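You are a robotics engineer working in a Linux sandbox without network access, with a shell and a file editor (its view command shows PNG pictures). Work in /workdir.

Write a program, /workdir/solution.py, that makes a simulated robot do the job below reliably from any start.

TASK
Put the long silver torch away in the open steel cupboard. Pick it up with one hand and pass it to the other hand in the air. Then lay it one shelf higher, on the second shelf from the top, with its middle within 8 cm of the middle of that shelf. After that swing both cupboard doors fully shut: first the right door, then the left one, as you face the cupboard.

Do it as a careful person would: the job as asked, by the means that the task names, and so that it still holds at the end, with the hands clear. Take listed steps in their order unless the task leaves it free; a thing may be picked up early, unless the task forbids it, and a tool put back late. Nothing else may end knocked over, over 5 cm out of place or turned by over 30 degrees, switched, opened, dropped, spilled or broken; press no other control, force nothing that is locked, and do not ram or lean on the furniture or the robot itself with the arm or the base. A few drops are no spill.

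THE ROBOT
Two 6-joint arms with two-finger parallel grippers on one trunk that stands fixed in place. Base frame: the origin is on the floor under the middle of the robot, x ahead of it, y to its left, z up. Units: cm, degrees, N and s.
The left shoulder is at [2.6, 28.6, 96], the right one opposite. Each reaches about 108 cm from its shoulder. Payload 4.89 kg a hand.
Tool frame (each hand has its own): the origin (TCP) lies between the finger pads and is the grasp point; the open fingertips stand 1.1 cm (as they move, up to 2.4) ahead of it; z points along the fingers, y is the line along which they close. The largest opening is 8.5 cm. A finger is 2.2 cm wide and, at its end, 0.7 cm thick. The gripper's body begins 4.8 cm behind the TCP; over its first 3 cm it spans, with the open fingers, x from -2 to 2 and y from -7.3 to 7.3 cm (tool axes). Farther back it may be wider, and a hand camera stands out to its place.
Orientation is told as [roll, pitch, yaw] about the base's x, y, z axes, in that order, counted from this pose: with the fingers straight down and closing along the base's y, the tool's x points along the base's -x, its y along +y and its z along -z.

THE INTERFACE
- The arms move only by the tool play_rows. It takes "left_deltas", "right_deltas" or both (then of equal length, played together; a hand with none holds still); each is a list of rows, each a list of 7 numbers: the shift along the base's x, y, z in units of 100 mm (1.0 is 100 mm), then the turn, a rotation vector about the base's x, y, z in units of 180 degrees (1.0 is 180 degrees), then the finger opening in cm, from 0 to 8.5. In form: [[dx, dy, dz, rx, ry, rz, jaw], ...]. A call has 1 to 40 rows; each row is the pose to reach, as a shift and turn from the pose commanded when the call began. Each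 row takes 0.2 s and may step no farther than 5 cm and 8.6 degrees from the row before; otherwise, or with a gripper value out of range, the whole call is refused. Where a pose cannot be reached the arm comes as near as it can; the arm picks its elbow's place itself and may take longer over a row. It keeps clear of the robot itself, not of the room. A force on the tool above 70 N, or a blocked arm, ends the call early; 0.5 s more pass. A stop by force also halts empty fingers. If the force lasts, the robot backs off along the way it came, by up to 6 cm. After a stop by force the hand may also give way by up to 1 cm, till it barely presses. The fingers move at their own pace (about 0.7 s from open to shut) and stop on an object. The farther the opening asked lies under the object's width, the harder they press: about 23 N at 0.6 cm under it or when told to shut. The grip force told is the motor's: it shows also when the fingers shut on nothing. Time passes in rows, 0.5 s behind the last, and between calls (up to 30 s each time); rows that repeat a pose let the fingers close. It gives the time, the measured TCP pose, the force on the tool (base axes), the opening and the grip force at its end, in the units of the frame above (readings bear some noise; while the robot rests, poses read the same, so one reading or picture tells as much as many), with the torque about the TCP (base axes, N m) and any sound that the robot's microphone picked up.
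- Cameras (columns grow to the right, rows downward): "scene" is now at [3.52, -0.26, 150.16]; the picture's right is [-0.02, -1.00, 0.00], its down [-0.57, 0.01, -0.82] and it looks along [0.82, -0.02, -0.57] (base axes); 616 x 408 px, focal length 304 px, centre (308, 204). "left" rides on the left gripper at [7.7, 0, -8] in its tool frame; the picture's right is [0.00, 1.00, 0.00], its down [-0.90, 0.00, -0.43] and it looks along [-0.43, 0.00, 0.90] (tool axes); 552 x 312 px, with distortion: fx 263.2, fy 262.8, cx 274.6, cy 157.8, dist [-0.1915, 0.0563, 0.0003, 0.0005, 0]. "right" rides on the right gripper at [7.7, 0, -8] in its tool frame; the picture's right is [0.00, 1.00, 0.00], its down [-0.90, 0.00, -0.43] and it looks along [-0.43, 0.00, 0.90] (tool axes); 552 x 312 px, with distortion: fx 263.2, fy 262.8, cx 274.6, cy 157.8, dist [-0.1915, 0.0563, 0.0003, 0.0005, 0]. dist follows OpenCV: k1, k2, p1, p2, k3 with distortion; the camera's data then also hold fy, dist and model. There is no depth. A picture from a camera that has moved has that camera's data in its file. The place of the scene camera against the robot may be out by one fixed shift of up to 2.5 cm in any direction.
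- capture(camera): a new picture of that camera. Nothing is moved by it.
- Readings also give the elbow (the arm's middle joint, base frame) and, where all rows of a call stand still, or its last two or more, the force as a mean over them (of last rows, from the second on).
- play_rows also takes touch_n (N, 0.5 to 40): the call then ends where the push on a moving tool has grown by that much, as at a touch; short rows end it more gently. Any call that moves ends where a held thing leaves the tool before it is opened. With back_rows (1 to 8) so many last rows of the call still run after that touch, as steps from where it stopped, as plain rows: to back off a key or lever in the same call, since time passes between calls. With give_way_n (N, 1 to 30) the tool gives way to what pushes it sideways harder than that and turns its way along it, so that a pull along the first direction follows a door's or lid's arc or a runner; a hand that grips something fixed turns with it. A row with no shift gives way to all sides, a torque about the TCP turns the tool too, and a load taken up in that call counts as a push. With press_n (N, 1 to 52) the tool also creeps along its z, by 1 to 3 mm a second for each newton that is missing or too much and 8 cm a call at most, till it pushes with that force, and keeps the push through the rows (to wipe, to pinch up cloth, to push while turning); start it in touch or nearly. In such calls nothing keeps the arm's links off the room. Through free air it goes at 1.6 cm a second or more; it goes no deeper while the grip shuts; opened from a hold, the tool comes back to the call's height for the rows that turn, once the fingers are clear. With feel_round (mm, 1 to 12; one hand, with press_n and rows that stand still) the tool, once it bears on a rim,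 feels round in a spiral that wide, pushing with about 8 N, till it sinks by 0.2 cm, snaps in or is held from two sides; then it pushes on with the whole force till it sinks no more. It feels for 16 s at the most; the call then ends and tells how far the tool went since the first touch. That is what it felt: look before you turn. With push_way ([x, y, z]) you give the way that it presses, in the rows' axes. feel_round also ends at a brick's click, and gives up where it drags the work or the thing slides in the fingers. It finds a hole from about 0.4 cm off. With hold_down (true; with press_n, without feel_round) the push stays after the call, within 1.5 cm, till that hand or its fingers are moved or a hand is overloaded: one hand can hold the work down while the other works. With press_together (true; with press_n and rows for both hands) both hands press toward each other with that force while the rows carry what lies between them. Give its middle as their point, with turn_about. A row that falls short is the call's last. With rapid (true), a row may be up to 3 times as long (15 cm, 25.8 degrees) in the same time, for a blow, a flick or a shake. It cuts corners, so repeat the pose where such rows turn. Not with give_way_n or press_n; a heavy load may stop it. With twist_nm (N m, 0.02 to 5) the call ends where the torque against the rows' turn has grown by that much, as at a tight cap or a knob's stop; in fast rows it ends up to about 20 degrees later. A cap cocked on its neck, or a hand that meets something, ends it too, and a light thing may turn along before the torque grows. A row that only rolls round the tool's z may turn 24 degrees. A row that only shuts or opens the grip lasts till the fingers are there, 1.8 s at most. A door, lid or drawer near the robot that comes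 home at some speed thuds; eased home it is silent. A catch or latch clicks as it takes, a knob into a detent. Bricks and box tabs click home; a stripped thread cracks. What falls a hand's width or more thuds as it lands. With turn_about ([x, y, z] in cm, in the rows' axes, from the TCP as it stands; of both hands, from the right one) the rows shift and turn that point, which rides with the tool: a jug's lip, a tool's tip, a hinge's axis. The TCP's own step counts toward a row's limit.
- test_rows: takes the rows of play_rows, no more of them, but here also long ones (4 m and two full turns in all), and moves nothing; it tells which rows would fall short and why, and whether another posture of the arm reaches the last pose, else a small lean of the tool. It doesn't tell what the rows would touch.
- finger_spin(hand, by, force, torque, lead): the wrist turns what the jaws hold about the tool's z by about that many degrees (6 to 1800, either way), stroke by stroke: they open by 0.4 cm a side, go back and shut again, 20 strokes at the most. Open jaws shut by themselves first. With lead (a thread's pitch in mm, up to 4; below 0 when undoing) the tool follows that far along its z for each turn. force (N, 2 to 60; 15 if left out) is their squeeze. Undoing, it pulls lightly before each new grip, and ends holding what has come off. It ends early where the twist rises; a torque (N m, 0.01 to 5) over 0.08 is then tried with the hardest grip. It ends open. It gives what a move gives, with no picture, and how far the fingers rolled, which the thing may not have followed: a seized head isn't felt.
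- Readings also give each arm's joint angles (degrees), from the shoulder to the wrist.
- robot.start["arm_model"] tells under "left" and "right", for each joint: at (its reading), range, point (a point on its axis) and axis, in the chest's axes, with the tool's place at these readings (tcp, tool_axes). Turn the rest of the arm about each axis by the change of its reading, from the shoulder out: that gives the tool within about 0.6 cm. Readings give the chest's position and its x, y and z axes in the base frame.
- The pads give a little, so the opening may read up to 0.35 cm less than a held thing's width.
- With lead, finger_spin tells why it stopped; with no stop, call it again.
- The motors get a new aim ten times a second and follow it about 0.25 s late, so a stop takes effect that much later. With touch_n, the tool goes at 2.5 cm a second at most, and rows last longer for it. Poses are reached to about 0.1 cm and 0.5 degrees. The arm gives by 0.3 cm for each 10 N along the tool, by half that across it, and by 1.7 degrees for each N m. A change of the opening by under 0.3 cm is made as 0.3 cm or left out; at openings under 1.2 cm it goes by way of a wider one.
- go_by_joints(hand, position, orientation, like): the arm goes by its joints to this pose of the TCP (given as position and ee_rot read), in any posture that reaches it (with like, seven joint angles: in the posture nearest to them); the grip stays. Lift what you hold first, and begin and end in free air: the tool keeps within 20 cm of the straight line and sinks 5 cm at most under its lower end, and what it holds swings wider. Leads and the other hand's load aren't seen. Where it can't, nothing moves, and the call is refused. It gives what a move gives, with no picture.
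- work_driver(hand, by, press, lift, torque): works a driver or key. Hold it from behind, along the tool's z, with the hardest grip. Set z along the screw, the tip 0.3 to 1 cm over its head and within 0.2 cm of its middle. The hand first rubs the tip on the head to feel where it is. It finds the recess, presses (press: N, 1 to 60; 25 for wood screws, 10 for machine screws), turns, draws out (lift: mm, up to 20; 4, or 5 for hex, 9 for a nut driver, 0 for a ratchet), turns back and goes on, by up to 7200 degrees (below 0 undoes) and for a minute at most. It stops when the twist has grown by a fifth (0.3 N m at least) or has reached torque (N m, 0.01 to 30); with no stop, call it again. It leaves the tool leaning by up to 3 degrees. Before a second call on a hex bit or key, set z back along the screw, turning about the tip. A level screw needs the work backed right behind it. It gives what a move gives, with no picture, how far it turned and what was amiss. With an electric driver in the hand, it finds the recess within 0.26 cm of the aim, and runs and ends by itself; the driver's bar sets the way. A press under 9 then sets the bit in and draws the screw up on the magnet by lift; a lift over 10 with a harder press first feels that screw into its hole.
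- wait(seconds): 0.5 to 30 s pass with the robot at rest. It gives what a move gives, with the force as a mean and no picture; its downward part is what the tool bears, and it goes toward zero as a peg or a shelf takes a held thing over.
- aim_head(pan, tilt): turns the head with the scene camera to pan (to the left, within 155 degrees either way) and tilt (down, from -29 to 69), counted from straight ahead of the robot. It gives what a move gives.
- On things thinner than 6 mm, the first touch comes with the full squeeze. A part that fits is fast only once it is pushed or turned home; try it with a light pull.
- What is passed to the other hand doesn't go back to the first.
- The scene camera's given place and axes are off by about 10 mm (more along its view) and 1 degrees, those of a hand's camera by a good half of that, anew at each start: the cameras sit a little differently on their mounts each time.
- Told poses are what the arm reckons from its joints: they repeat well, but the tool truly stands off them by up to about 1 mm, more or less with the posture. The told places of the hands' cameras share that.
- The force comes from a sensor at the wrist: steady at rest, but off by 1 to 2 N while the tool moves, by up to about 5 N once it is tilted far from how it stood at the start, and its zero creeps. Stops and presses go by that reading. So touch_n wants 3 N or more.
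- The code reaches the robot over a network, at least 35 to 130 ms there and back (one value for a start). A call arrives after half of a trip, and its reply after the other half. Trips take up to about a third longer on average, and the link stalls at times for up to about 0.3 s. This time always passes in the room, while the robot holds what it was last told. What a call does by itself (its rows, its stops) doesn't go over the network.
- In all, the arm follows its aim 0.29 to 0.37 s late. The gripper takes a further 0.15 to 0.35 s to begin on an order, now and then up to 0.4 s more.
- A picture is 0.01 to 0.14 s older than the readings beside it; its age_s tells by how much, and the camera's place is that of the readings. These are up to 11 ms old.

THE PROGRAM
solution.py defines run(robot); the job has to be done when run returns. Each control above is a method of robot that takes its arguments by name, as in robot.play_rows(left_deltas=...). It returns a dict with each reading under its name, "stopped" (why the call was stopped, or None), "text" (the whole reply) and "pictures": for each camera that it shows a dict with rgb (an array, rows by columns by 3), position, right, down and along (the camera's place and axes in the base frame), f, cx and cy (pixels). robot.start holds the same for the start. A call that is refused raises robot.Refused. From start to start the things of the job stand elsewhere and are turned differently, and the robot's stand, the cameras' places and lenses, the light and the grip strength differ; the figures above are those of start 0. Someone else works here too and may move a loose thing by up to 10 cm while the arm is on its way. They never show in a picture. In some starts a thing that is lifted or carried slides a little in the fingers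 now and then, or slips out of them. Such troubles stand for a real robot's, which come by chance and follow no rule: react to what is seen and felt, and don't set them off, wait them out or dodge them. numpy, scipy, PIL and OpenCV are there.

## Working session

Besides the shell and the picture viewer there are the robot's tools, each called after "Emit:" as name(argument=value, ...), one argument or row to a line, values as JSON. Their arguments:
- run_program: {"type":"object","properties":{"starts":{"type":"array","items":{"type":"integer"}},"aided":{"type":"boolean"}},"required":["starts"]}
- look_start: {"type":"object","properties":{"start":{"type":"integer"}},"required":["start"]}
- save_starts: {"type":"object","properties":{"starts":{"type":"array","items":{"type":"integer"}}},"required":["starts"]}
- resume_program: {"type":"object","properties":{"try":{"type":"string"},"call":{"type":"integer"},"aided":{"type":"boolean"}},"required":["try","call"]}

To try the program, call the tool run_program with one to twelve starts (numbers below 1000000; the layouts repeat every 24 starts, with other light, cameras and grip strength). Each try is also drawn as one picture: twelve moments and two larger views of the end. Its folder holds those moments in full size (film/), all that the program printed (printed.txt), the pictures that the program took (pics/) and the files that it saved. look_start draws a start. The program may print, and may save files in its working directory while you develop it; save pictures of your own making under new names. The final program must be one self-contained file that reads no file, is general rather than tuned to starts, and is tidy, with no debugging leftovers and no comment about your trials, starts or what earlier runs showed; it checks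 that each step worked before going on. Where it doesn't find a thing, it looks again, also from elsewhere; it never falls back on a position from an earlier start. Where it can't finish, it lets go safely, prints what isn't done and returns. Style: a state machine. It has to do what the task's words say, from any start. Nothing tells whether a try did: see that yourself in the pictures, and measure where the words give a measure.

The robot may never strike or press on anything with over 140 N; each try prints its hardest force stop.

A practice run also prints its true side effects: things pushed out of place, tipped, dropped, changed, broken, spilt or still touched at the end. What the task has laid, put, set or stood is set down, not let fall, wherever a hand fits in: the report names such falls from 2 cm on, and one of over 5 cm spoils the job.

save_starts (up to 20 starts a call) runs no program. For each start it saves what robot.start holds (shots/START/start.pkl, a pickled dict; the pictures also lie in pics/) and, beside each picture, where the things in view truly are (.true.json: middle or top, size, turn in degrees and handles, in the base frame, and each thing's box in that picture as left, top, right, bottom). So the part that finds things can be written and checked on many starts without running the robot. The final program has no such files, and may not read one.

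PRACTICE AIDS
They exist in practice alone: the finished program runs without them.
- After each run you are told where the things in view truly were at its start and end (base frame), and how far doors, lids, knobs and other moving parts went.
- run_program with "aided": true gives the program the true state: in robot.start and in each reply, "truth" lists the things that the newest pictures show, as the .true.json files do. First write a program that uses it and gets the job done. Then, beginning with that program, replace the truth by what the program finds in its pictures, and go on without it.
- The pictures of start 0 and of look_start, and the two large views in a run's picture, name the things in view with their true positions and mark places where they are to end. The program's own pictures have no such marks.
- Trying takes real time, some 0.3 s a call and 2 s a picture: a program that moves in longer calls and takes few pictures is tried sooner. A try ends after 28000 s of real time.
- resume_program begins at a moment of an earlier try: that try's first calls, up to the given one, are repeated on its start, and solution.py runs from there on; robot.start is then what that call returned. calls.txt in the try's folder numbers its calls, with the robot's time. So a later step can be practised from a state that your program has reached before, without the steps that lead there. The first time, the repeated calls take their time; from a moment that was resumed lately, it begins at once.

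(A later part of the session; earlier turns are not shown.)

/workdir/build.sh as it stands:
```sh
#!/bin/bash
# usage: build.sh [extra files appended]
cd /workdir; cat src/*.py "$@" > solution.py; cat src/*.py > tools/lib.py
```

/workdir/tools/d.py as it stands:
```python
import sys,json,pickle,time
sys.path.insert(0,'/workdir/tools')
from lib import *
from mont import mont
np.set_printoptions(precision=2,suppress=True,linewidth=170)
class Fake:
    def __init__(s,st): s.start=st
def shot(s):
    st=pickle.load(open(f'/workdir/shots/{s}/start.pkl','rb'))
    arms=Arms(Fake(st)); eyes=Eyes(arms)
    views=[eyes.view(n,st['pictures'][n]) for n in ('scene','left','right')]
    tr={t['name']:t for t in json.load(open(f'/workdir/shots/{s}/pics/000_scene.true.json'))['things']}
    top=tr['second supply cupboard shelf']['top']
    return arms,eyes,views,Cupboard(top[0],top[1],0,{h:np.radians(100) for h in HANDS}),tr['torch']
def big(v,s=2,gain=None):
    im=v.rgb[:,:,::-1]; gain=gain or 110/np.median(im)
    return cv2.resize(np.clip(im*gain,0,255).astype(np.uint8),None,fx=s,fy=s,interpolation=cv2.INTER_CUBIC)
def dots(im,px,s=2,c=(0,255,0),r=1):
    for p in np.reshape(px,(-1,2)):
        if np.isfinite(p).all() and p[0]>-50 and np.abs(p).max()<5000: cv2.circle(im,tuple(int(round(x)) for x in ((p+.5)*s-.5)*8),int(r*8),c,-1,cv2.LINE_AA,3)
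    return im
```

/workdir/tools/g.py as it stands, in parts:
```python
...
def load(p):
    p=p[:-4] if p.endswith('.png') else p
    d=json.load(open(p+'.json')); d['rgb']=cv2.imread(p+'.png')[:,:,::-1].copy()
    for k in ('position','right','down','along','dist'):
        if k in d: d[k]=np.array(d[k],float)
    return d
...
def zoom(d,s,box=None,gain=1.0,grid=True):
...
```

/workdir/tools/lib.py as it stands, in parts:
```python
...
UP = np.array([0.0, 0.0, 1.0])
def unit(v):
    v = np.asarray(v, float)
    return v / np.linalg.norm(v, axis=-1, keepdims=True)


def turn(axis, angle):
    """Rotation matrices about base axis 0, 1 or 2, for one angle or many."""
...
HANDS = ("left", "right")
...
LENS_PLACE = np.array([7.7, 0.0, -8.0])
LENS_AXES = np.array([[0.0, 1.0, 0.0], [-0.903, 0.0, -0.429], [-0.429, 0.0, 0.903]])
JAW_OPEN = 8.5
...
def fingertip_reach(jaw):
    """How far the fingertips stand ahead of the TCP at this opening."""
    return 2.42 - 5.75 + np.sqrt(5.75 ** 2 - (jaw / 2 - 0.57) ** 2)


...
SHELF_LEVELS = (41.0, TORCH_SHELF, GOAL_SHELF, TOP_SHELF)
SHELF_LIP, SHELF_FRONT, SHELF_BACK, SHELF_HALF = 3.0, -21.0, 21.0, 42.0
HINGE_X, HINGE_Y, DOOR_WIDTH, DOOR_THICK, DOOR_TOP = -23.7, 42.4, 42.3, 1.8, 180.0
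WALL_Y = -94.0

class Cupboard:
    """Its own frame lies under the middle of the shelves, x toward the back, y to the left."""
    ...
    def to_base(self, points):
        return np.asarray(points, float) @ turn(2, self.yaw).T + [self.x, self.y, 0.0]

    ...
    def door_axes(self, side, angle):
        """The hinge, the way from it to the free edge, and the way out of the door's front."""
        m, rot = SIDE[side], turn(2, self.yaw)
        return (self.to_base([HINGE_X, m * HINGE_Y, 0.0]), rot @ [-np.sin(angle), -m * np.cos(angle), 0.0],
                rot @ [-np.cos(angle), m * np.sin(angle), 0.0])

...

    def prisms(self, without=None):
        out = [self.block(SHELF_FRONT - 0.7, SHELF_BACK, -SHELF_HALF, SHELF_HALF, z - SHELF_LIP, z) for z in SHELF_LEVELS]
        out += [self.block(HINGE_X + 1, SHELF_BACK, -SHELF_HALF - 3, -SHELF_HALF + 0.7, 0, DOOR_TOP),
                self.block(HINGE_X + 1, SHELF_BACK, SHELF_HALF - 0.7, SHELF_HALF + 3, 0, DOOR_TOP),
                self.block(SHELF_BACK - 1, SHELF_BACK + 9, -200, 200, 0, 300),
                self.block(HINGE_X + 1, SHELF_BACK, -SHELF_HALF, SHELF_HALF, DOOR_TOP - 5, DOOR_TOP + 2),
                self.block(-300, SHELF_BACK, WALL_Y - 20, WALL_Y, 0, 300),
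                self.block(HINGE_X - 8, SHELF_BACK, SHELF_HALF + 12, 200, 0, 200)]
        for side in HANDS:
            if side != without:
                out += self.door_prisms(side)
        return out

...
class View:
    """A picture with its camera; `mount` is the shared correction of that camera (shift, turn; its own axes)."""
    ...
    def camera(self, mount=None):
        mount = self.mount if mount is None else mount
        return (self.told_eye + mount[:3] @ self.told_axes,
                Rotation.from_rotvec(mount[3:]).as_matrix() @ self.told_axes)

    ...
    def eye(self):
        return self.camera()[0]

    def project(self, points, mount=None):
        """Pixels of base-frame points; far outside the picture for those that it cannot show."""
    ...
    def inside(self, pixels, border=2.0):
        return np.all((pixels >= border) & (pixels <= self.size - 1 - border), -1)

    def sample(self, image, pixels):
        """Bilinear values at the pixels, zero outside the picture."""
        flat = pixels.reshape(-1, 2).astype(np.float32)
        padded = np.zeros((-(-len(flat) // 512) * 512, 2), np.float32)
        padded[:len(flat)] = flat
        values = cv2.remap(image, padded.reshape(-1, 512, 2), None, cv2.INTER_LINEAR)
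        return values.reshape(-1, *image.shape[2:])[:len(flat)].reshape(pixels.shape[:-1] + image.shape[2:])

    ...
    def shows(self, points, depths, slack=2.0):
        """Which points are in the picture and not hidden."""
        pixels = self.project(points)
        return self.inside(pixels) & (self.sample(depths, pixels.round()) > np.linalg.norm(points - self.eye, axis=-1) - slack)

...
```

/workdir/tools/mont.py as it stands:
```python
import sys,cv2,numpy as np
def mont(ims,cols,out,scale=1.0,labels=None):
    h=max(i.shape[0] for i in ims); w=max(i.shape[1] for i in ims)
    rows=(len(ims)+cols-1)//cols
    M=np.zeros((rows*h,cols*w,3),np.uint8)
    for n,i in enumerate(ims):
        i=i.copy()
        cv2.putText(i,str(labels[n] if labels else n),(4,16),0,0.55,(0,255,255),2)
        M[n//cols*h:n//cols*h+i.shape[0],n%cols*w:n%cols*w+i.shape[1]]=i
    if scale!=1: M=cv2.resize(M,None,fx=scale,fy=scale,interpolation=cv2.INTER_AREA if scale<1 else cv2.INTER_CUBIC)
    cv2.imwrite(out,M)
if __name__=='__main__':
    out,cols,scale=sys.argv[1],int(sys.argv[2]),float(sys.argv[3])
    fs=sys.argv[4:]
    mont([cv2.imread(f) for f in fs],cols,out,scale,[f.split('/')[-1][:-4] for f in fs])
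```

View /tmp/a.png

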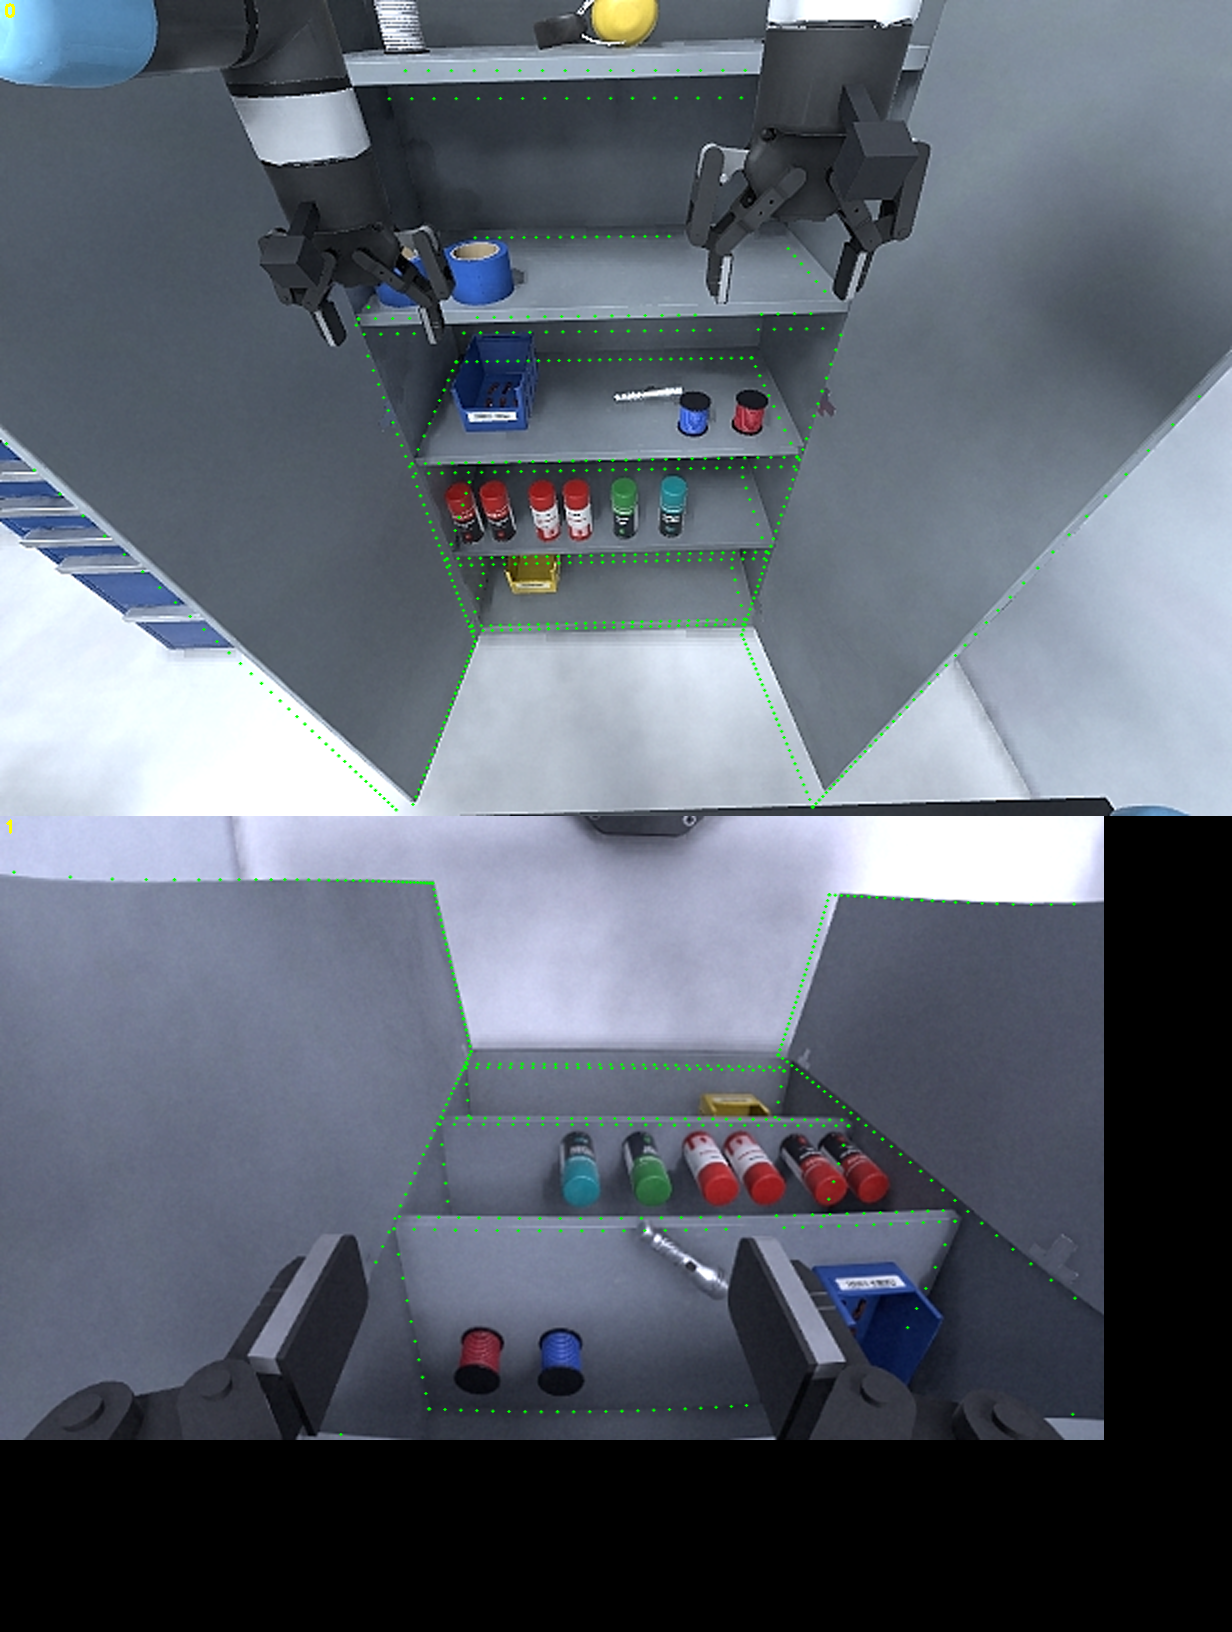

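```bash
cd /workdir; cat > src/55_fit.py <<'E'

# ---------------------------------------------------------------- finding the cupboard

MOUNT_SPREAD = {"scene": np.array([1.5, 1.5, 1.8, 0.015, 0.015, 0.015]),
                "left": np.array([0.4, 0.4, 0.5, 0.008, 0.008, 0.008])}
MOUNT_SPREAD["right"] = MOUNT_SPREAD["left"]
# Outline of one open finger: two ends (tool x, y beyond the pad's face, z beyond the tip) and a number of points.
FINGER_EDGES = [((1.1, 0.2, 0.0), (1.1, 0.55, 0.0), 3), ((0.6, 0.0, 0.0), (-0.5, 0.0, 0.0), 4),
                ((-1.1, 0.0, -0.8), (-1.1, 0.0, -3.2), 8)]


def cupboard_edges(cupboard, eye):
    """Points on the edges that face the eye, and the direction of each."""
    rot = turn(2, cupboard.yaw)
    lines = []
    for z in SHELF_LEVELS:
        lines.append((cupboard.to_base([[SHELF_FRONT, m * (SHELF_HALF - 3), z - SHELF_LIP] for m in (-1, 1)]), 22, True))
        for m in (-1, 1):
            lines.append((cupboard.to_base([[x, m * SHELF_HALF, z] for x in (SHELF_FRONT + 2, SHELF_BACK - 12)]), 5,
                          eye[2] > z + 10))
    lines.append((cupboard.to_base([[SILL_X, m * (SHELF_HALF - 3), SILL_Z] for m in (-1, 1)]), 10, True))
    for side in HANDS:
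        hinge, along, out = cupboard.door_axes(side, cupboard.doors[side])
        for face, way in ((hinge, out), (hinge - DOOR_THICK * out, -out)):
            edge = face + DOOR_WIDTH * along
            faced = (eye - face) @ way > 0
            lines.append(([face + 3 * along + DOOR_FOOT * UP, edge - 2 * along + DOOR_FOOT * UP], 10, faced))
            lines.append(([edge + (DOOR_FOOT + 3) * UP, edge + (DOOR_TOP - 3) * UP], 36, faced != ((eye - edge) @ along > 0)))
    points = np.vstack([np.linspace(*ends, count) for ends, count, _ in lines])
    ways = np.vstack([np.tile(unit(ends[1] - ends[0]), (count, 1)) for ends, count, _ in lines])
    return points, ways, np.concatenate([np.full(count, faced) for _, count, faced in lines])


def finger_edges(view):
    """Points on the outline of the fingers that a hand camera sees, and the direction of each."""
    tcp, rot, jaw = view.tool
    points, ways = [], []
    for a, b, count in FINGER_EDGES:
        for s in (-1, 1):
            line = (np.linspace(a, b, count) + [0, jaw / 2, fingertip_reach(jaw)]) * [1, s, 1]
            points.append(line)
            ways.append(np.tile(unit(line[-1] - line[0]), (count, 1)))
    return tcp + np.vstack(points) @ rot.T, np.vstack(ways) @ rot.T


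def edge_normals(view, points, ways):
    pixels = view.project(points)
    along = unit(view.project(points + 0.05 * ways) - pixels + 1e-9)
    return pixels, along[..., ::-1] * [1, -1]


def edge_match(view, pixels, normals, blur, soft):
    """From -1 to 1: how well the picture has an edge with this normal at each pixel."""
    slope = view.sample(view.slopes(blur), pixels)
    across = (slope * normals).sum(-1) ** 2
    whole = (slope ** 2).sum(-1)
    return (2 * across - whole) / (whole + soft ** 2)


def nearest_edges(view, pixels, normals, reach):
    """For each pixel, the offset along its normal to the likeliest edge, and that edge's strength."""
    offsets = np.arange(-reach - 0.5, reach + 0.51, 0.5)
    beside = np.array([-2.0, 0.0, 2.0])[:, None, None, None] * (normals[:, None, ::-1] * [1, -1])
    slope = view.sample(view.slopes(0.9), pixels[:, None] + offsets[:, None] * normals[:, None] + beside).mean(0)
    across = np.abs((slope * normals[:, None]).sum(-1))
    middle = across[:, 1:-1]
    peaks = (middle >= across[:, :-2]) & (middle > across[:, 2:]) & (middle > 0.85 * np.linalg.norm(slope, axis=-1)[:, 1:-1])
    worth = np.sqrt(middle) * peaks * np.exp(-(offsets[1:-1] / reach) ** 2)
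    rows, best = np.arange(len(pixels)), worth.argmax(1) + 1
    before, top, after = (across[rows, best + k] for k in (-1, 0, 1))
    fine = 0.25 * (before - after) / np.minimum(before - 2 * top + after, -1e-6)
    return offsets[best] + np.clip(fine, -0.25, 0.25), top * (worth.max(1) > 0)


def fit_cupboard(cupboard, views, mounts, reaches):
    """Refines the cupboard's place, its doors' angles and the cameras' corrections; gives the share of edges found."""
    names = sorted({view.name for view in views})
    state = np.concatenate([[cupboard.x, cupboard.y, cupboard.yaw], [cupboard.doors[s] for s in HANDS]]
                           + [mounts[name] for name in names])
    expected = np.concatenate([state[:5], np.zeros(6 * len(names))])
    spread = np.concatenate([[10.0, 10.0, 0.1, 0.1, 0.1]] + [MOUNT_SPREAD[name] for name in names])

    def model(view, values):
        place = Cupboard(*values[:3], dict(zip(HANDS, values[3:5])))
        points, ways, faced = cupboard_edges(place, view.eye)
        if view.tool and view.tool[2] > JAW_OPEN - 0.3:
            near, near_ways = finger_edges(view)
            return np.vstack([points, near]), np.vstack([ways, near_ways]), faced
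        return points, ways, faced

    depths = [view.depths(cupboard.prisms(spare=0.0)) for view in views]
    found = 0.0
    for reach in reaches:
        normal_matrix, pull = np.diag(spread ** -2.0), (expected - state) / spread ** 2
        hits = []
        for view, depth in zip(views, depths):
            first = 5 + 6 * names.index(view.name)
            points, ways, faced = model(view, state)
            seen = view.shows(points, depth, 9.0)
            seen[:len(faced)] &= faced
            seen[len(faced):] = True
            pixels, normals = edge_normals(view, points[seen], ways[seen])
            own = np.flatnonzero(seen) >= len(faced)
            offsets, strength = nearest_edges(view, pixels, normals, reach)
            if own.any():
                offsets[own], strength[own] = nearest_edges(view, pixels[own], normals[own], max(reach, 2 * reach - 4))
            slopes = np.zeros((len(pixels), len(state)))
            for i in [0, 1, 2, 3, 4] + list(range(first, first + 6)):
                nudged = state.copy()
                nudged[i] += 1e-4
                moved = view.project((model(view, nudged)[0] if i < 5 else points)[seen], nudged[first:first + 6])
                slopes[:, i] = ((moved - pixels) * normals).sum(1) / 1e-4
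            scale = np.where(own, 0.8, 0.45) * reach
            weight = np.clip(strength / 0.08, 0, 1) ** 2 / (1 + (offsets / scale) ** 2) ** 2 / (1.0 + 0.2 * reach) ** 2
            normal_matrix += slopes.T @ (slopes * weight[:, None])
            pull += slopes.T @ (offsets * weight)
            hits.append(((strength > 0.03) & (np.abs(offsets) < 1.5))[~own])
        state += np.linalg.solve(normal_matrix, pull)
        for i, name in enumerate(names):
            mounts[name][:] = state[5 + 6 * i:11 + 6 * i]
        found = np.concatenate(hits).mean()
    cupboard.x, cupboard.y, cupboard.yaw = state[:3]
    cupboard.doors = dict(zip(HANDS, state[3:5]))
    return found
E
python3 - <<'E'
import re
p='/workdir/src/30_cupboard.py'; s=open(p).read()
s=s.replace("3.0, -21.0, 21.0, 42.0","2.5, -21.5, 21.0, 43.2").replace("WALL_Y = -94.0","DOOR_FOOT, SILL_X, SILL_Z, WALL_Y = 4.0, -22.0, 3.0, -94.0")
s=s.replace("def prisms(self, without=None):","def prisms(self, without=None, spare=0.7):").replace("SHELF_FRONT - 0.7","SHELF_FRONT - spare").replace("SHELF_HALF + 0.7","SHELF_HALF + spare").replace("SHELF_HALF - 0.7","SHELF_HALF - spare").replace("HINGE_X + 1,","HINGE_X + 1.8 - spare,").replace("SHELF_HALF - 3, -SHELF","SHELF_HALF - 2, -SHELF").replace("SHELF_HALF + 3, 0","SHELF_HALF + 2, 0")
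open(p,'w').write(s)
E
./build.sh; cd tools; cat > fitdims.py <<'E'
from d import *
import lib
R=[16,13,10,8,6,5,4,3,3,2.5,2,2]
S=[]
for s in range(24):
    arms,eyes,views,cup,t=shot(s); c=Cupboard(cup.x,cup.y,0,cup.doors)
    t0=time.time(); f=fit_cupboard(c,views,eyes.mounts,R)
    print(s,'%.2f %.1fs'%(f,time.time()-t0),np.array([c.x-cup.x,c.y-cup.y,np.degrees(c.yaw)]+[np.degrees(c.doors[h]) for h in HANDS]),*[eyes.mounts[n]*[1,1,1,57,57,57] for n in ('scene','left')])
    S.append((views,c,eyes))
ims=[]
for s,k in [(16,0),(21,2),(4,0),(4,2)]:
    views,c,eyes=S[s]; v=views[k]; P,W,F=cupboard_edges(c,v.eye)
    P=P[F&v.shows(P,v.depths(c.prisms(spare=0)),9)]
    if k: P=np.vstack([P,finger_edges(v)[0]])
    ims.append(dots(big(v,1.5),v.project(P),1.5))
mont([ims[0],ims[2],ims[1],ims[3]],2,'/tmp/a.png')
E
python3 fitdims.py
```

```text
0 0.82 0.8s [  0.46  -0.7   -0.24 100.6  101.58] [ 0.97 -0.44  1.97 -1.   -0.6  -0.42] [-0.2   0.59  0.76 -0.43 -0.33 -0.12]
1 0.86 0.8s [ -0.05   1.05  -0.11 100.05 102.48] [-1.18  1.98 -0.94 -0.45 -0.39 -0.49] [-0.12  0.37 -0.64 -0.44  0.11  0.19]
2 0.84 0.7s [  0.17   0.74  -0.39  99.14 102.95] [-1.32  0.67 -0.85  0.05 -0.52  0.69] [ 0.67  0.03 -0.09 -0.81  0.35  0.06]
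3 0.86 0.7s [  0.27   0.84  -0.22 100.68 103.13] [ 0.18  0.45 -1.68  0.56  0.15 -0.4 ] [ 0.02  0.52 -0.12  0.06 -0.27  0.26]
4 0.86 0.5s [  0.46   0.15   0.29 103.74 100.01] [ 2.01  0.08 -0.19 -0.01 -1.08  0.83] [ 0.13 -0.19 -0.58  0.37 -0.44 -0.1 ]
5 0.83 0.6s [  0.02   0.43  -0.14 100.04 102.84] [ 0.47  1.62  0.4  -0.23 -0.42  0.96] [ 0.05  0.23 -0.19 -0.19 -0.11 -0.06]
6 0.84 0.5s [ -0.01  -0.84  -0.05 100.37 103.51] [ 1.89  0.97  0.06  0.22 -1.06 -0.78] [-0.2  -0.18 -0.1  -0.25 -0.09  0.22]
7 0.78 0.5s [  0.46   1.07   0.18 100.82 101.93] [ 1.41  0.23  0.57 -0.98 -0.87  0.43] [-0.1  -0.59 -0.44 -0.3  -0.12 -0.12]
8 0.86 0.5s [  0.02  -0.52  -0.01 101.38 101.65] [-0.86  1.1  -1.96  0.64 -0.41  0.1 ] [ 0.59 -0.05  1.02 -0.51 -0.16 -0.05]
9 0.84 0.5s [  0.69   0.98   0.44  99.82 102.33] [ 1.76  1.4   2.22 -0.52 -0.31  0.19] [-0.61  0.24  0.38 -0.38  0.29 -0.31]
10 0.80 0.5s [  1.18   0.17   0.1   99.71 102.12] [-0.65  0.6  -2.22 -0.64  0.32 -0.08] [ 0.13 -0.09  0.6  -0.08 -0.55  0.  ]
11 0.79 0.5s [  0.15   0.2   -0.21 100.54 101.98] [ 0.46  1.43 -0.49 -1.08 -1.15 -1.88] [-0.25 -0.13  0.28 -0.92  0.21 -0.38]
12 0.81 0.6s [ -0.34   0.21  -0.39 100.88 101.84] [-0.73  2.05 -1.06  0.55  0.63 -0.62] [-0.17 -0.08  0.19 -0.5  -0.22 -0.69]
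13 0.81 0.5s [ -0.22   0.62   0.16 100.51 102.38] [ 0.71  1.04 -0.09 -0.39 -0.4  -0.24] [ 0.13  0.27  0.34 -0.64 -0.29  0.26]
14 0.84 0.5s [  0.32   0.69   0.46  99.82 103.5 ] [ 1.72 -0.25 -0.74 -0.16 -0.47  0.23] [ 0.05 -0.02  0.12 -0.44  0.22  0.35]
15 0.84 0.5s [ -0.23   0.72   0.05 100.35 102.4 ] [-0.09  1.14 -1.06 -0.26 -0.27  0.23] [ 0.02  0.32  0.83 -0.33  0.09  0.19]
16 0.83 0.5s [  1.34   0.17  -0.05 100.25 102.37] [ 1.18  0.7   0.24  0.66  0.81 -0.75] [-0.41  0.03  0.35  0.09 -0.01 -0.37]
17 0.79 0.5s [  0.16   1.17  -0.1   99.9  101.8 ] [ 0.43  1.11 -1.69 -0.81  0.29  1.06] [-0.2   0.08  0.65 -0.63 -0.04  0.05]
18 0.83 0.5s [  1.12   0.06  -0.69 103.01 100.3 ] [-0.8   0.92 -1.29  1.14 -0.27 -0.32] [ 0.05 -0.05  0.93 -0.4   0.52 -0.43]
19 0.80 0.5s [  1.6    0.83  -0.41 100.44 103.3 ] [ 0.6  -0.46  0.11 -0.12 -0.08  0.11] [ 0.2  -0.19  0.89 -0.33 -0.11  0.01]
20 0.81 0.5s [  0.94  -1.25  -0.67 101.88  99.48] [-0.23  1.53  0.28 -0.62 -1.24  0.15] [ 0.06 -0.01  0.71  0.02  0.2  -0.07]
21 0.79 0.5s [ -0.03   1.17  -0.43  99.87 102.39] [-0.07  0.66 -1.38 -0.24 -0.02 -0.5 ] [ 0.23  0.47  0.26  0.45 -0.86 -0.08]
22 0.89 0.5s [  0.66  -0.63  -0.23 101.67  99.12] [ 1.69  0.12  0.66 -0.97  0.84 -0.33] [ 0.57  0.1   0.15  0.05 -0.56 -0.26]
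23 0.80 0.5s [  1.21   1.25  -0.09  99.31 101.48] [ 0.44  0.41  0.44 -0.   -0.   -0.36] [-0.1   0.63  1.5  -0.57 -0.44 -0.3 ]
```

View /tmp/a.png

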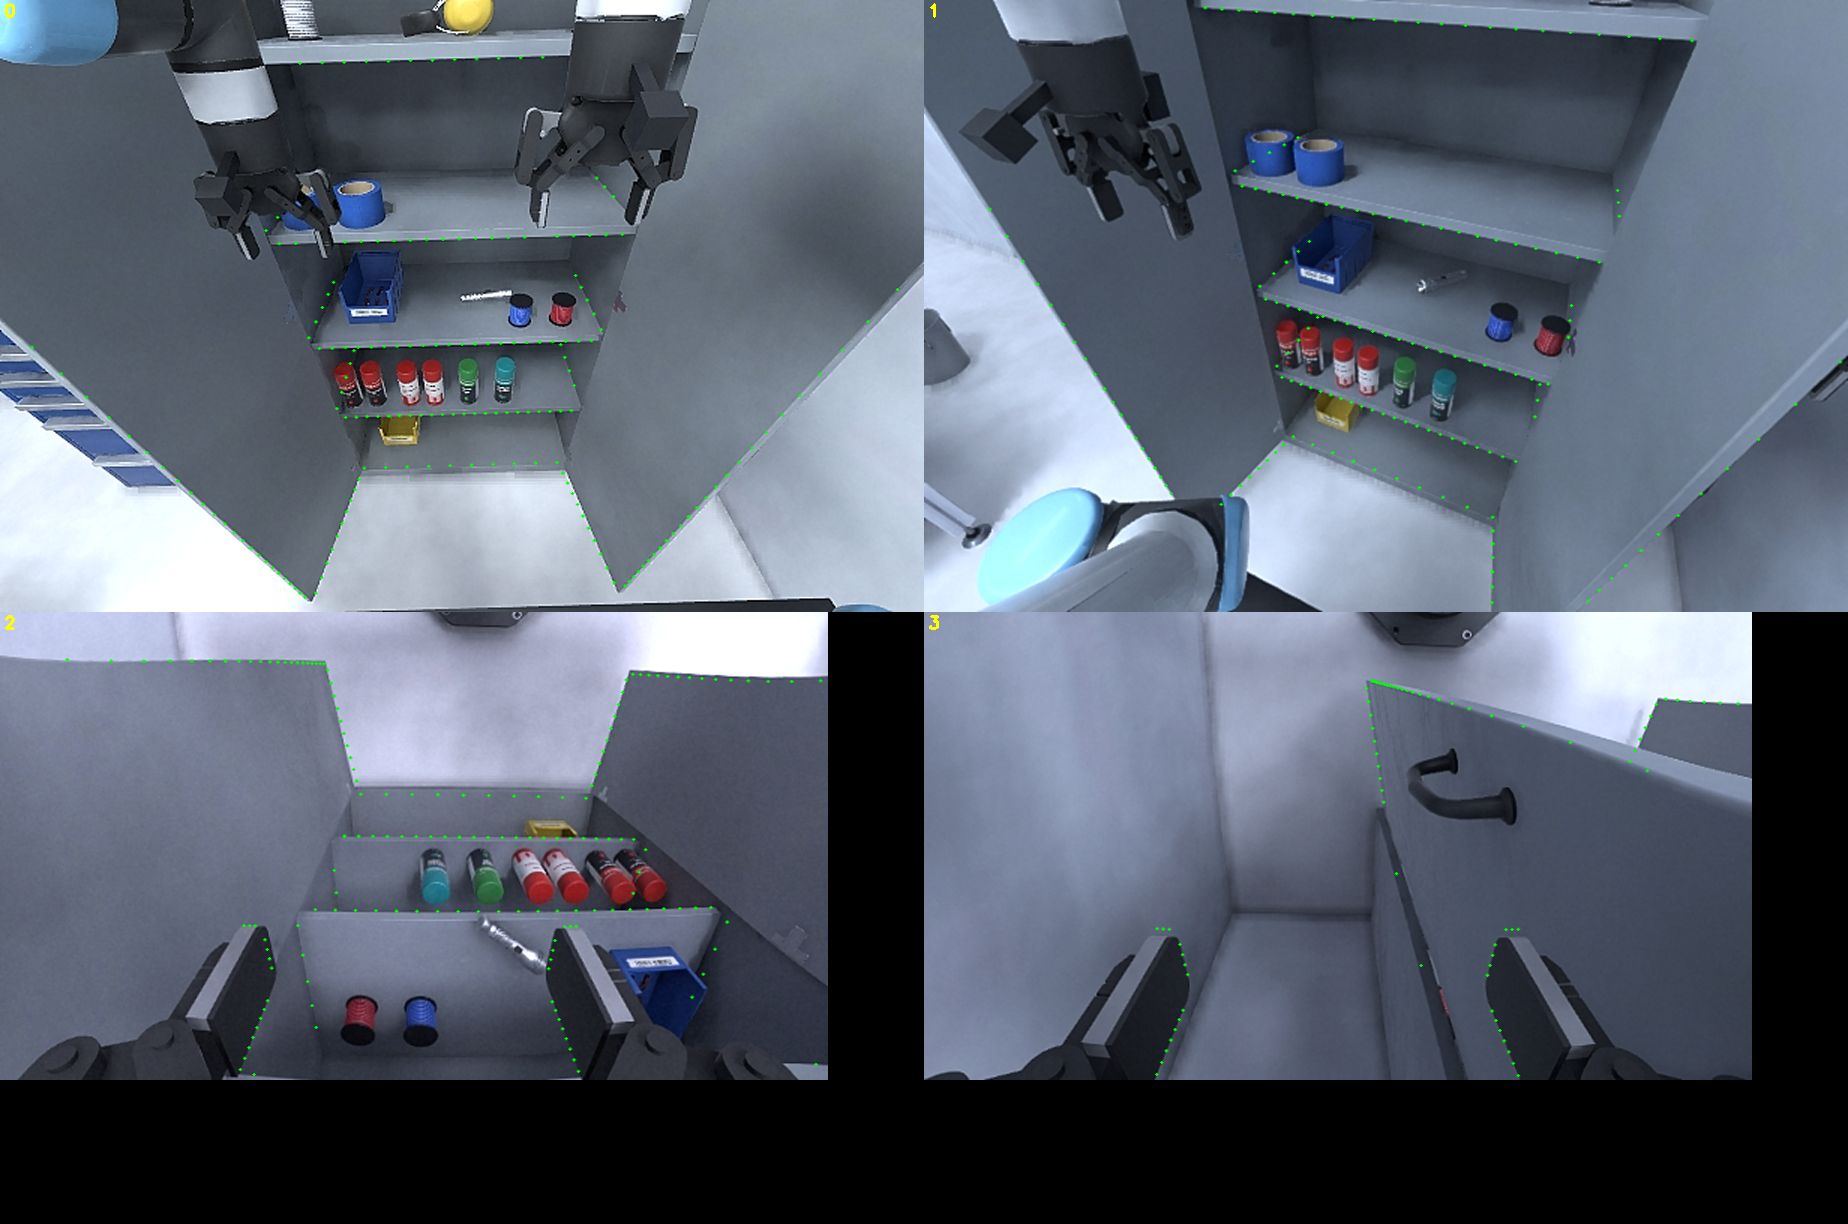

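```bash
cd /workdir/tools; python3 -c "
from g import *
d=load('../runs/005_start1/pics/006_right')
d2=load('../runs/006_start25/pics/006_right') 
cv2.imwrite('/tmp/a.png',np.vstack([zoom(d,6,(0,185,215,312),gain=1.9),zoom(d,6,(337,185,552,312),gain=1.9)]))
"
```

```text
(no output)
```

View /tmp/a.png

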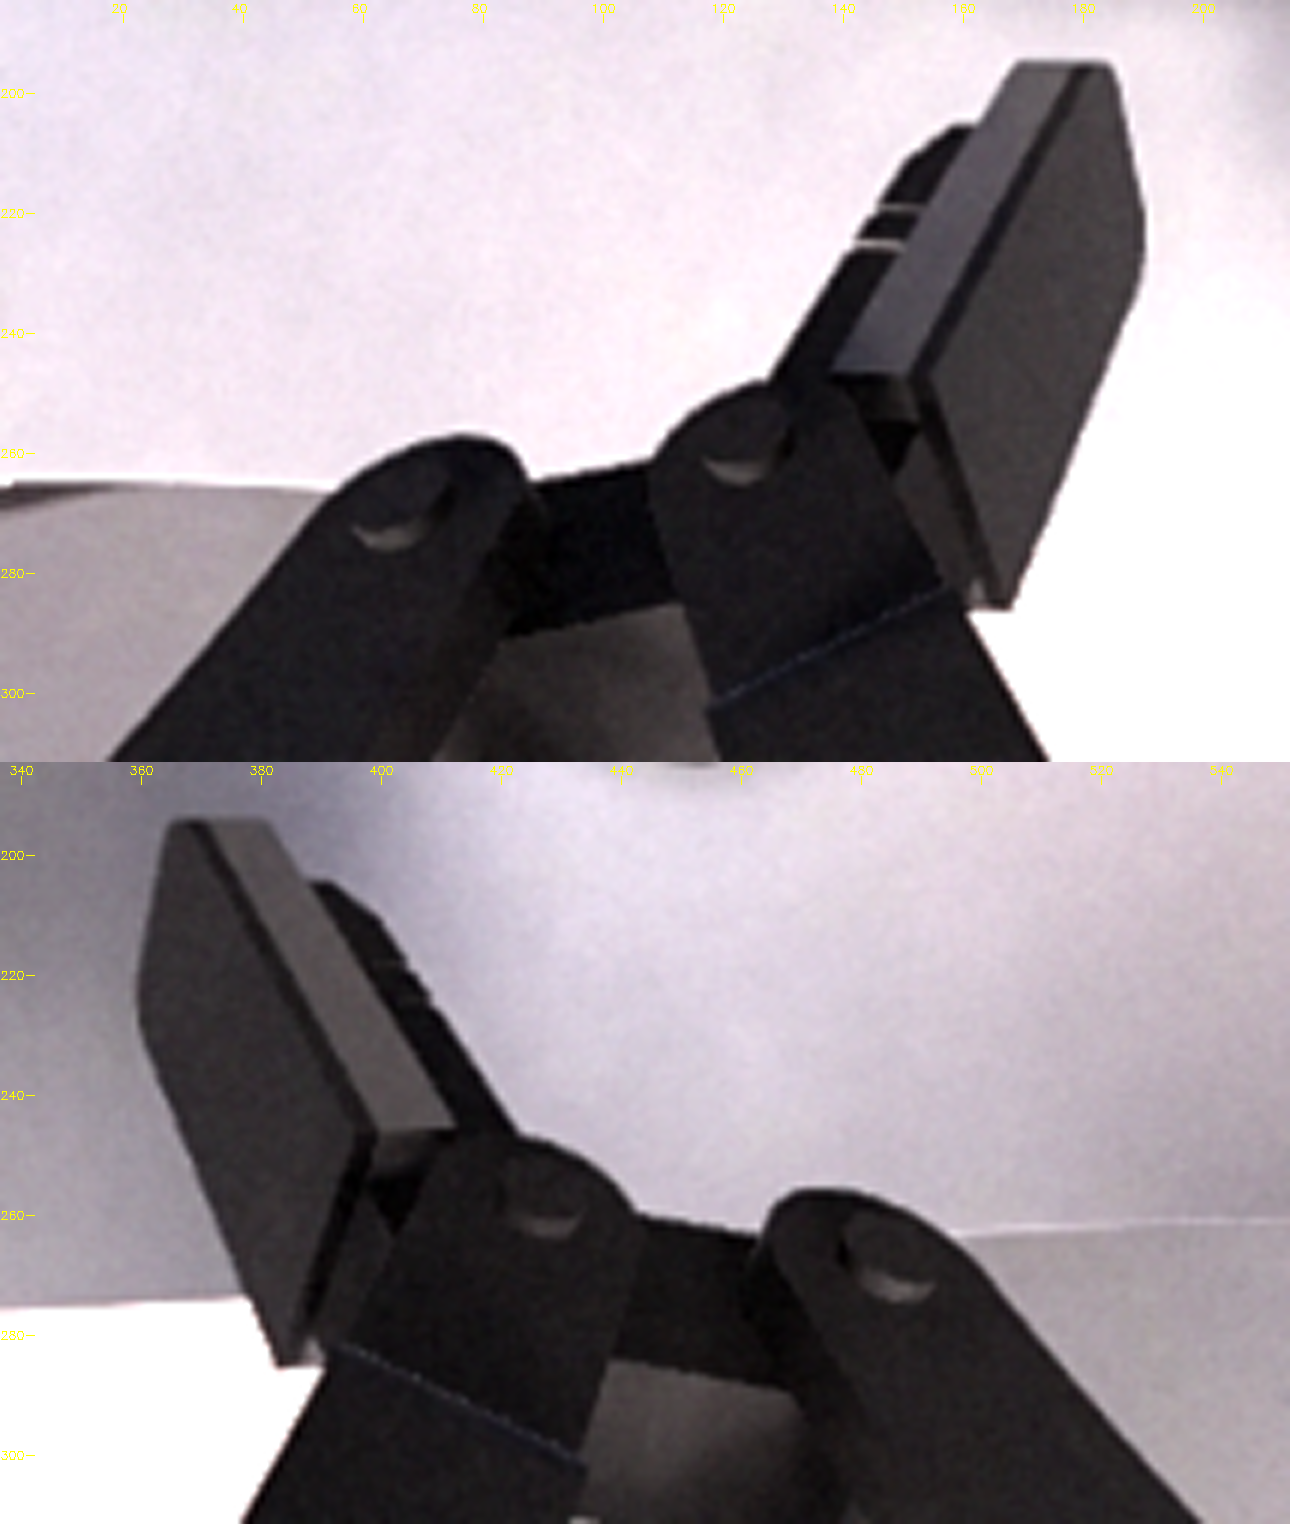

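```bash
cd /workdir/tools; cat > fing.py <<'E'
from d import *
import g, lib
from scipy.optimize import least_squares
d=g.load('../runs/005_start1/pics/006_right')
d['position']=LENS_PLACE; ax=Rotation.from_matrix(LENS_AXES).as_matrix(); d['right'],d['down'],d['along']=ax
v=View('right',d,np.zeros(6),None)
L=lambda X,Y:(X/6-.5,Y/6-.5+185); Rr=lambda X,Y:(X/6-.5+337,Y/6-.5+185)
w=4.26
P=np.array([(1.1,-w-.75,1.1),(1.1,-w-.75,-2.65),(1.1,-w,-2.65),(-1.1,-w,-2.65),(1.1,w+.75,1.1),(1.1,w+.75,-2.65),(1.1,w,-2.65),(-1.1,w,-2.65)])
U=np.array([L(1018,61),L(833,372),L(935,375),L(1013,608),Rr(265,58),Rr(455,366),Rr(355,372),Rr(276,603)])
r=least_squares(lambda m:np.r_[(v.project(P,m)-U).ravel()/.5,m/MOUNT_SPREAD['left']],np.zeros(6)); print(r.x*[1,1,1,57,57,57],r.fun[:16]*.5)
v.mount=r.x
def back(u,x,axis=0):
    eye,A=v.camera(); b=(np.array(u)-v.centre)/v.focal; f=b
    for _ in range(50): s=f@f; f=b/(1+s*(v.dist[0]+v.dist[1]*s))
    ray=np.r_[f,1]@A; p=eye+ray*(x-eye[axis])/ray[axis]; return np.array([p[0],abs(p[1])-w,p[2]-fingertip_reach(8.52)])
segs=[((1030,60),(1095,62),1.1,3),((850,255),(780,367),.65,5),((755,382),(705,397),1.95,3),((687,411),(662,442),1.95,2),((635,464),(550,480),.65,4),((440,437),(385,456),1.35,3),((315,512),(150,713),1.35,8),((978,630),(1025,717),1.95,4)]
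out=[]
for a,b,x,n in segs: out.append((tuple(back(L(*a),x).round(2).tolist()),tuple(back(L(*b),x).round(2).tolist()),n))
for a,b,n in [((1117,85),(1141,195),4),((1135,305),(1023,585),8)]: out.append((tuple(back(L(*a),-w,1).round(2).tolist()),tuple(back(L(*b),-w,1).round(2).tolist()),n))
print(out)
E
python3 fing.py
```

```text
[-0.06  0.67 -1.23 -1.37 -0.09 -0.14] [ 1.69 -2.2  -1.16 -0.33  0.92  0.36  0.79  1.87 -1.7  -2.23  1.29 -0.15 -1.05  0.13 -0.78  2.03]
[((1.1, 0.67, -0.16), (1.1, 0.12, -0.17), 3), ((0.65, 1.44, -2.1), (0.65, 1.42, -3.26), 5), ((1.95, 0.46, -4.73), (1.95, 0.68, -4.87), 3), ((1.95, 0.73, -4.98), (1.95, 0.74, -5.2), 2), ((0.65, 1.96, -4.19), (0.65, 2.44, -4.38), 4), ((1.35, 2.65, -4.75), (1.35, 2.88, -4.92), 3), ((1.35, 2.99, -5.34), (1.35, 2.82, -6.47), 8), ((1.95, -1.31, -6.16), (1.95, -1.66, -6.58), 4), ((0.85, 0.0, -0.11), (-0.29, 0.0, -0.04), 4), ((-0.98, 0.0, -0.63), (-0.99, 0.0, -3.53), 8)]
```

```bash
cd /workdir; python3 - <<'E'
p='/workdir/src/55_fit.py'; s=open(p).read()
a=s.index("FINGER_EDGES = ["); b=s.index("def cupboard_edges")
s=s[:a]+"FINGER_EDGES = [((1.1, 0.67, -0.16), (1.1, 0.12, -0.17), 3), ((0.65, 1.44, -2.1), (0.65, 1.42, -3.26), 5), ((1.95, 0.46, -4.73), (1.95, 0.68, -4.87), 3), ((1.95, 0.73, -4.98), (1.95, 0.74, -5.2), 2), ((0.65, 1.96, -4.19), (0.65, 2.44, -4.38), 4), ((1.35, 2.65, -4.75), (1.35, 2.88, -4.92), 3), ((1.35, 2.99, -5.34), (1.35, 2.82, -6.47), 8), ((1.95, -1.31, -6.16), (1.95, -1.66, -6.58), 4), ((0.85, 0.0, -0.11), (-0.29, 0.0, -0.04), 4), ((-0.98, 0.0, -0.63), (-0.99, 0.0, -3.53), 8)]\n\n\n"+s[b:]
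s=s.replace('''def edge_normals(view, points, ways):
    pixels = view.project(points)
    along = unit(view.project(points + 0.05 * ways) - pixels + 1e-9)''','''def edge_normals(view, points, ways):
    pixels = view.project(points)
    along = unit(view.project(points + 0.05 * ways) - pixels + 1e-9)''')
s=s.replace('''def nearest_edges(''','''def climb(score, start, spread, rng, rounds=7, count=150):
    """Looks for a higher score near the start by sampling ever closer to the best so far."""
    best, shape = np.array(start, float), np.diag(np.asarray(spread, float))
    for _ in range(rounds):
        trials = best + rng.normal(size=(count, len(best))) @ shape
        trials[0] = best
        values = score(trials)
        order = np.argsort(-values)
        best, top = trials[order[0]], values[order[0]]
        elite = trials[order[:count // 10]] - best
        shape = np.linalg.cholesky(0.6 * elite.T @ elite / len(elite) + 0.2 * shape.T @ shape).T
    return best, top


def find_fingers(view, rng):
    """Shifts a hand camera's correction until the open fingers are where the picture shows them."""
    points, ways = finger_edges(view)
    normals, axes = edge_normals(view, points, ways)[1], view.camera()[1]

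    def score(shifts, blur):
        return edge_match(view, view.project(points - (shifts @ axes)[:, None]), normals, blur, 0.15).mean(1)

    shift, _ = climb(lambda s: score(s, 2.0), np.zeros(3), [0.55, 0.55, 0.7], rng, 5, 1500)
    shift, top = climb(lambda s: score(s, 1.2), shift, [0.08] * 3, rng)
    view.mount[:3] += shift
    return top


def nearest_edges(''')
open(p,'w').write(s)
E
./build.sh; cd tools; cat > fing2.py <<'E'
from d import *
import lib
from scipy.optimize import least_squares
rng=np.random.default_rng(0)
V=[v for s in range(24) for v in shot(s)[2][1:]]
def fit(v,first):
    if first: v.mount[:]=0; top=find_fingers(v,rng)
    P,W=finger_edges(v)
    for reach in (3,2,2):
        px,n=edge_normals(v,P,W); o,st=nearest_edges(v,px,n,reach); w=np.clip(st/.1,0,1)*v.inside(px,4)
        tgt=px+o[:,None]*n
        v.mount[:]=least_squares(lambda m:np.r_[((v.project(P,m)-tgt)*n).sum(1)*w/.7,m/MOUNT_SPREAD['left']],v.mount,loss='soft_l1').x
    px,n=edge_normals(v,P,W); o,st=nearest_edges(v,px,n,2.5)
    return o,np.clip(st/.1,0,1)*v.inside(px,4)
d={k:np.array(x) for k,x in dict(position=LENS_PLACE,f=263.2,fy=262.8,cx=274.6,cy=157.8,dist=[-0.1915,0.0563,0.0003,0.0005,0],rgb=np.zeros((312,552,3))).items()}
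d['right'],d['down'],d['along']=Rotation.from_matrix(LENS_AXES).as_matrix()
N=View('x',d,np.zeros(6),None,(np.zeros(3),np.eye(3),8.52))
for it in range(5):
    R=[fit(v,it<2) for v in V]; O=np.array([r[0] for r in R]); Wt=np.array([r[1] for r in R])
    M=np.array([v.mount for v in V]); mean=M.mean(0)
    print('mean',mean*[1,1,1,57,57,57],'sd',M.std(0)*[1,1,1,57,57,57],'rms',np.sqrt((O**2*Wt).sum()/Wt.sum()), 'worst',np.sort(np.sqrt((O**2*Wt).sum(1)/Wt.sum(1)))[-4:])
    off=(O*Wt).sum(0)/Wt.sum(0)
    N.mount=mean.copy(); P,W=finger_edges(N); px,n=edge_normals(N,P,W); tgt=px+off[:,None]*n; N.mount=np.zeros(6)
    new=[];i=0; E=list(lib.FINGER_EDGES)
    for k,(a,b,c) in enumerate(E):
        free=[0,2] if k>=8 else [1,2]; sl=slice(i,i+2*c); i+=2*c
        def mk(x):
            A,B=np.array(a),np.array(b); A[free]=x[:2]; B[free]=x[2:]; return A,B
        def res(x):
            lib.FINGER_EDGES=[(*mk(x),c)]; return (N.project(finger_edges(N)[0])-tgt[sl]).ravel()
        x=least_squares(res,np.r_[np.array(a)[free],np.array(b)[free]]).x
        A,B=mk(x); new.append((tuple(A.round(3).tolist()),tuple(B.round(3).tolist()),c))
    lib.FINGER_EDGES=new
    for v in V: v.mount-=mean
print(new); print((Wt.mean(0)).round(1)[:44:2])
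pickle.dump(new,open('/tmp/fe.pkl','wb'))
E
python3 fing2.py
```

```text
mean [ 0.06  0.13 -0.21 -1.3  -0.09 -0.01] sd [0.33 0.35 0.54 0.58 0.51 0.3 ] rms 0.6577475708254512 worst [0.8  0.81 0.99 1.08]
mean [ 0.06  0.03 -0.02 -0.23 -0.07  0.02] sd [0.35 0.32 0.53 0.53 0.47 0.34] rms 0.5261385282921964 worst [0.67 0.67 0.71 0.71]
mean [ 0.05  0.01 -0.   -0.04 -0.12  0.02] sd [0.32 0.31 0.53 0.52 0.57 0.38] rms 0.49016124926260324 worst [0.67 0.67 0.73 0.95]
mean [ 0.05  0.   -0.   -0.04 -0.13  0.04] sd [0.31 0.3  0.53 0.55 0.58 0.38] rms 0.48780454115134386 worst [0.73 0.73 0.74 0.9 ]
mean [ 0.05  0.   -0.   -0.01 -0.13  0.04] sd [0.31 0.3  0.53 0.54 0.58 0.38] rms 0.4902041595421823 worst [0.71 0.72 0.74 1.04]
[((1.1, 0.514, -0.357), (1.1, -0.026, -0.391), 3), ((0.65, 1.336, -2.155), (0.65, 1.344, -3.263), 5), ((1.95, 0.456, -4.606), (1.95, 0.61, -4.809), 3), ((1.95, 0.642, -4.921), (1.95, 0.638, -5.144), 2), ((0.65, 1.873, -4.176), (0.65, 2.355, -4.358), 4), ((1.35, 2.573, -4.695), (1.35, 2.794, -4.868), 3), ((1.35, 2.92, -5.275), (1.35, 2.795, -6.378), 8), ((1.95, -1.352, -6.045), (1.95, -1.699, -6.454), 4), ((0.625, 0.0, 0.005), (-0.498, 0.0, 0.016), 4), ((-1.132, 0.0, -0.621), (-1.131, 0.0, -3.474), 8)]
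[0.9 1.  0.9 0.9 0.9 1.  1.  0.9 0.9 0.9 0.9 0.8 0.9 0.8 0.8 0.8 0.8 0.7 0.7 0.7 0.4 0.2]
```

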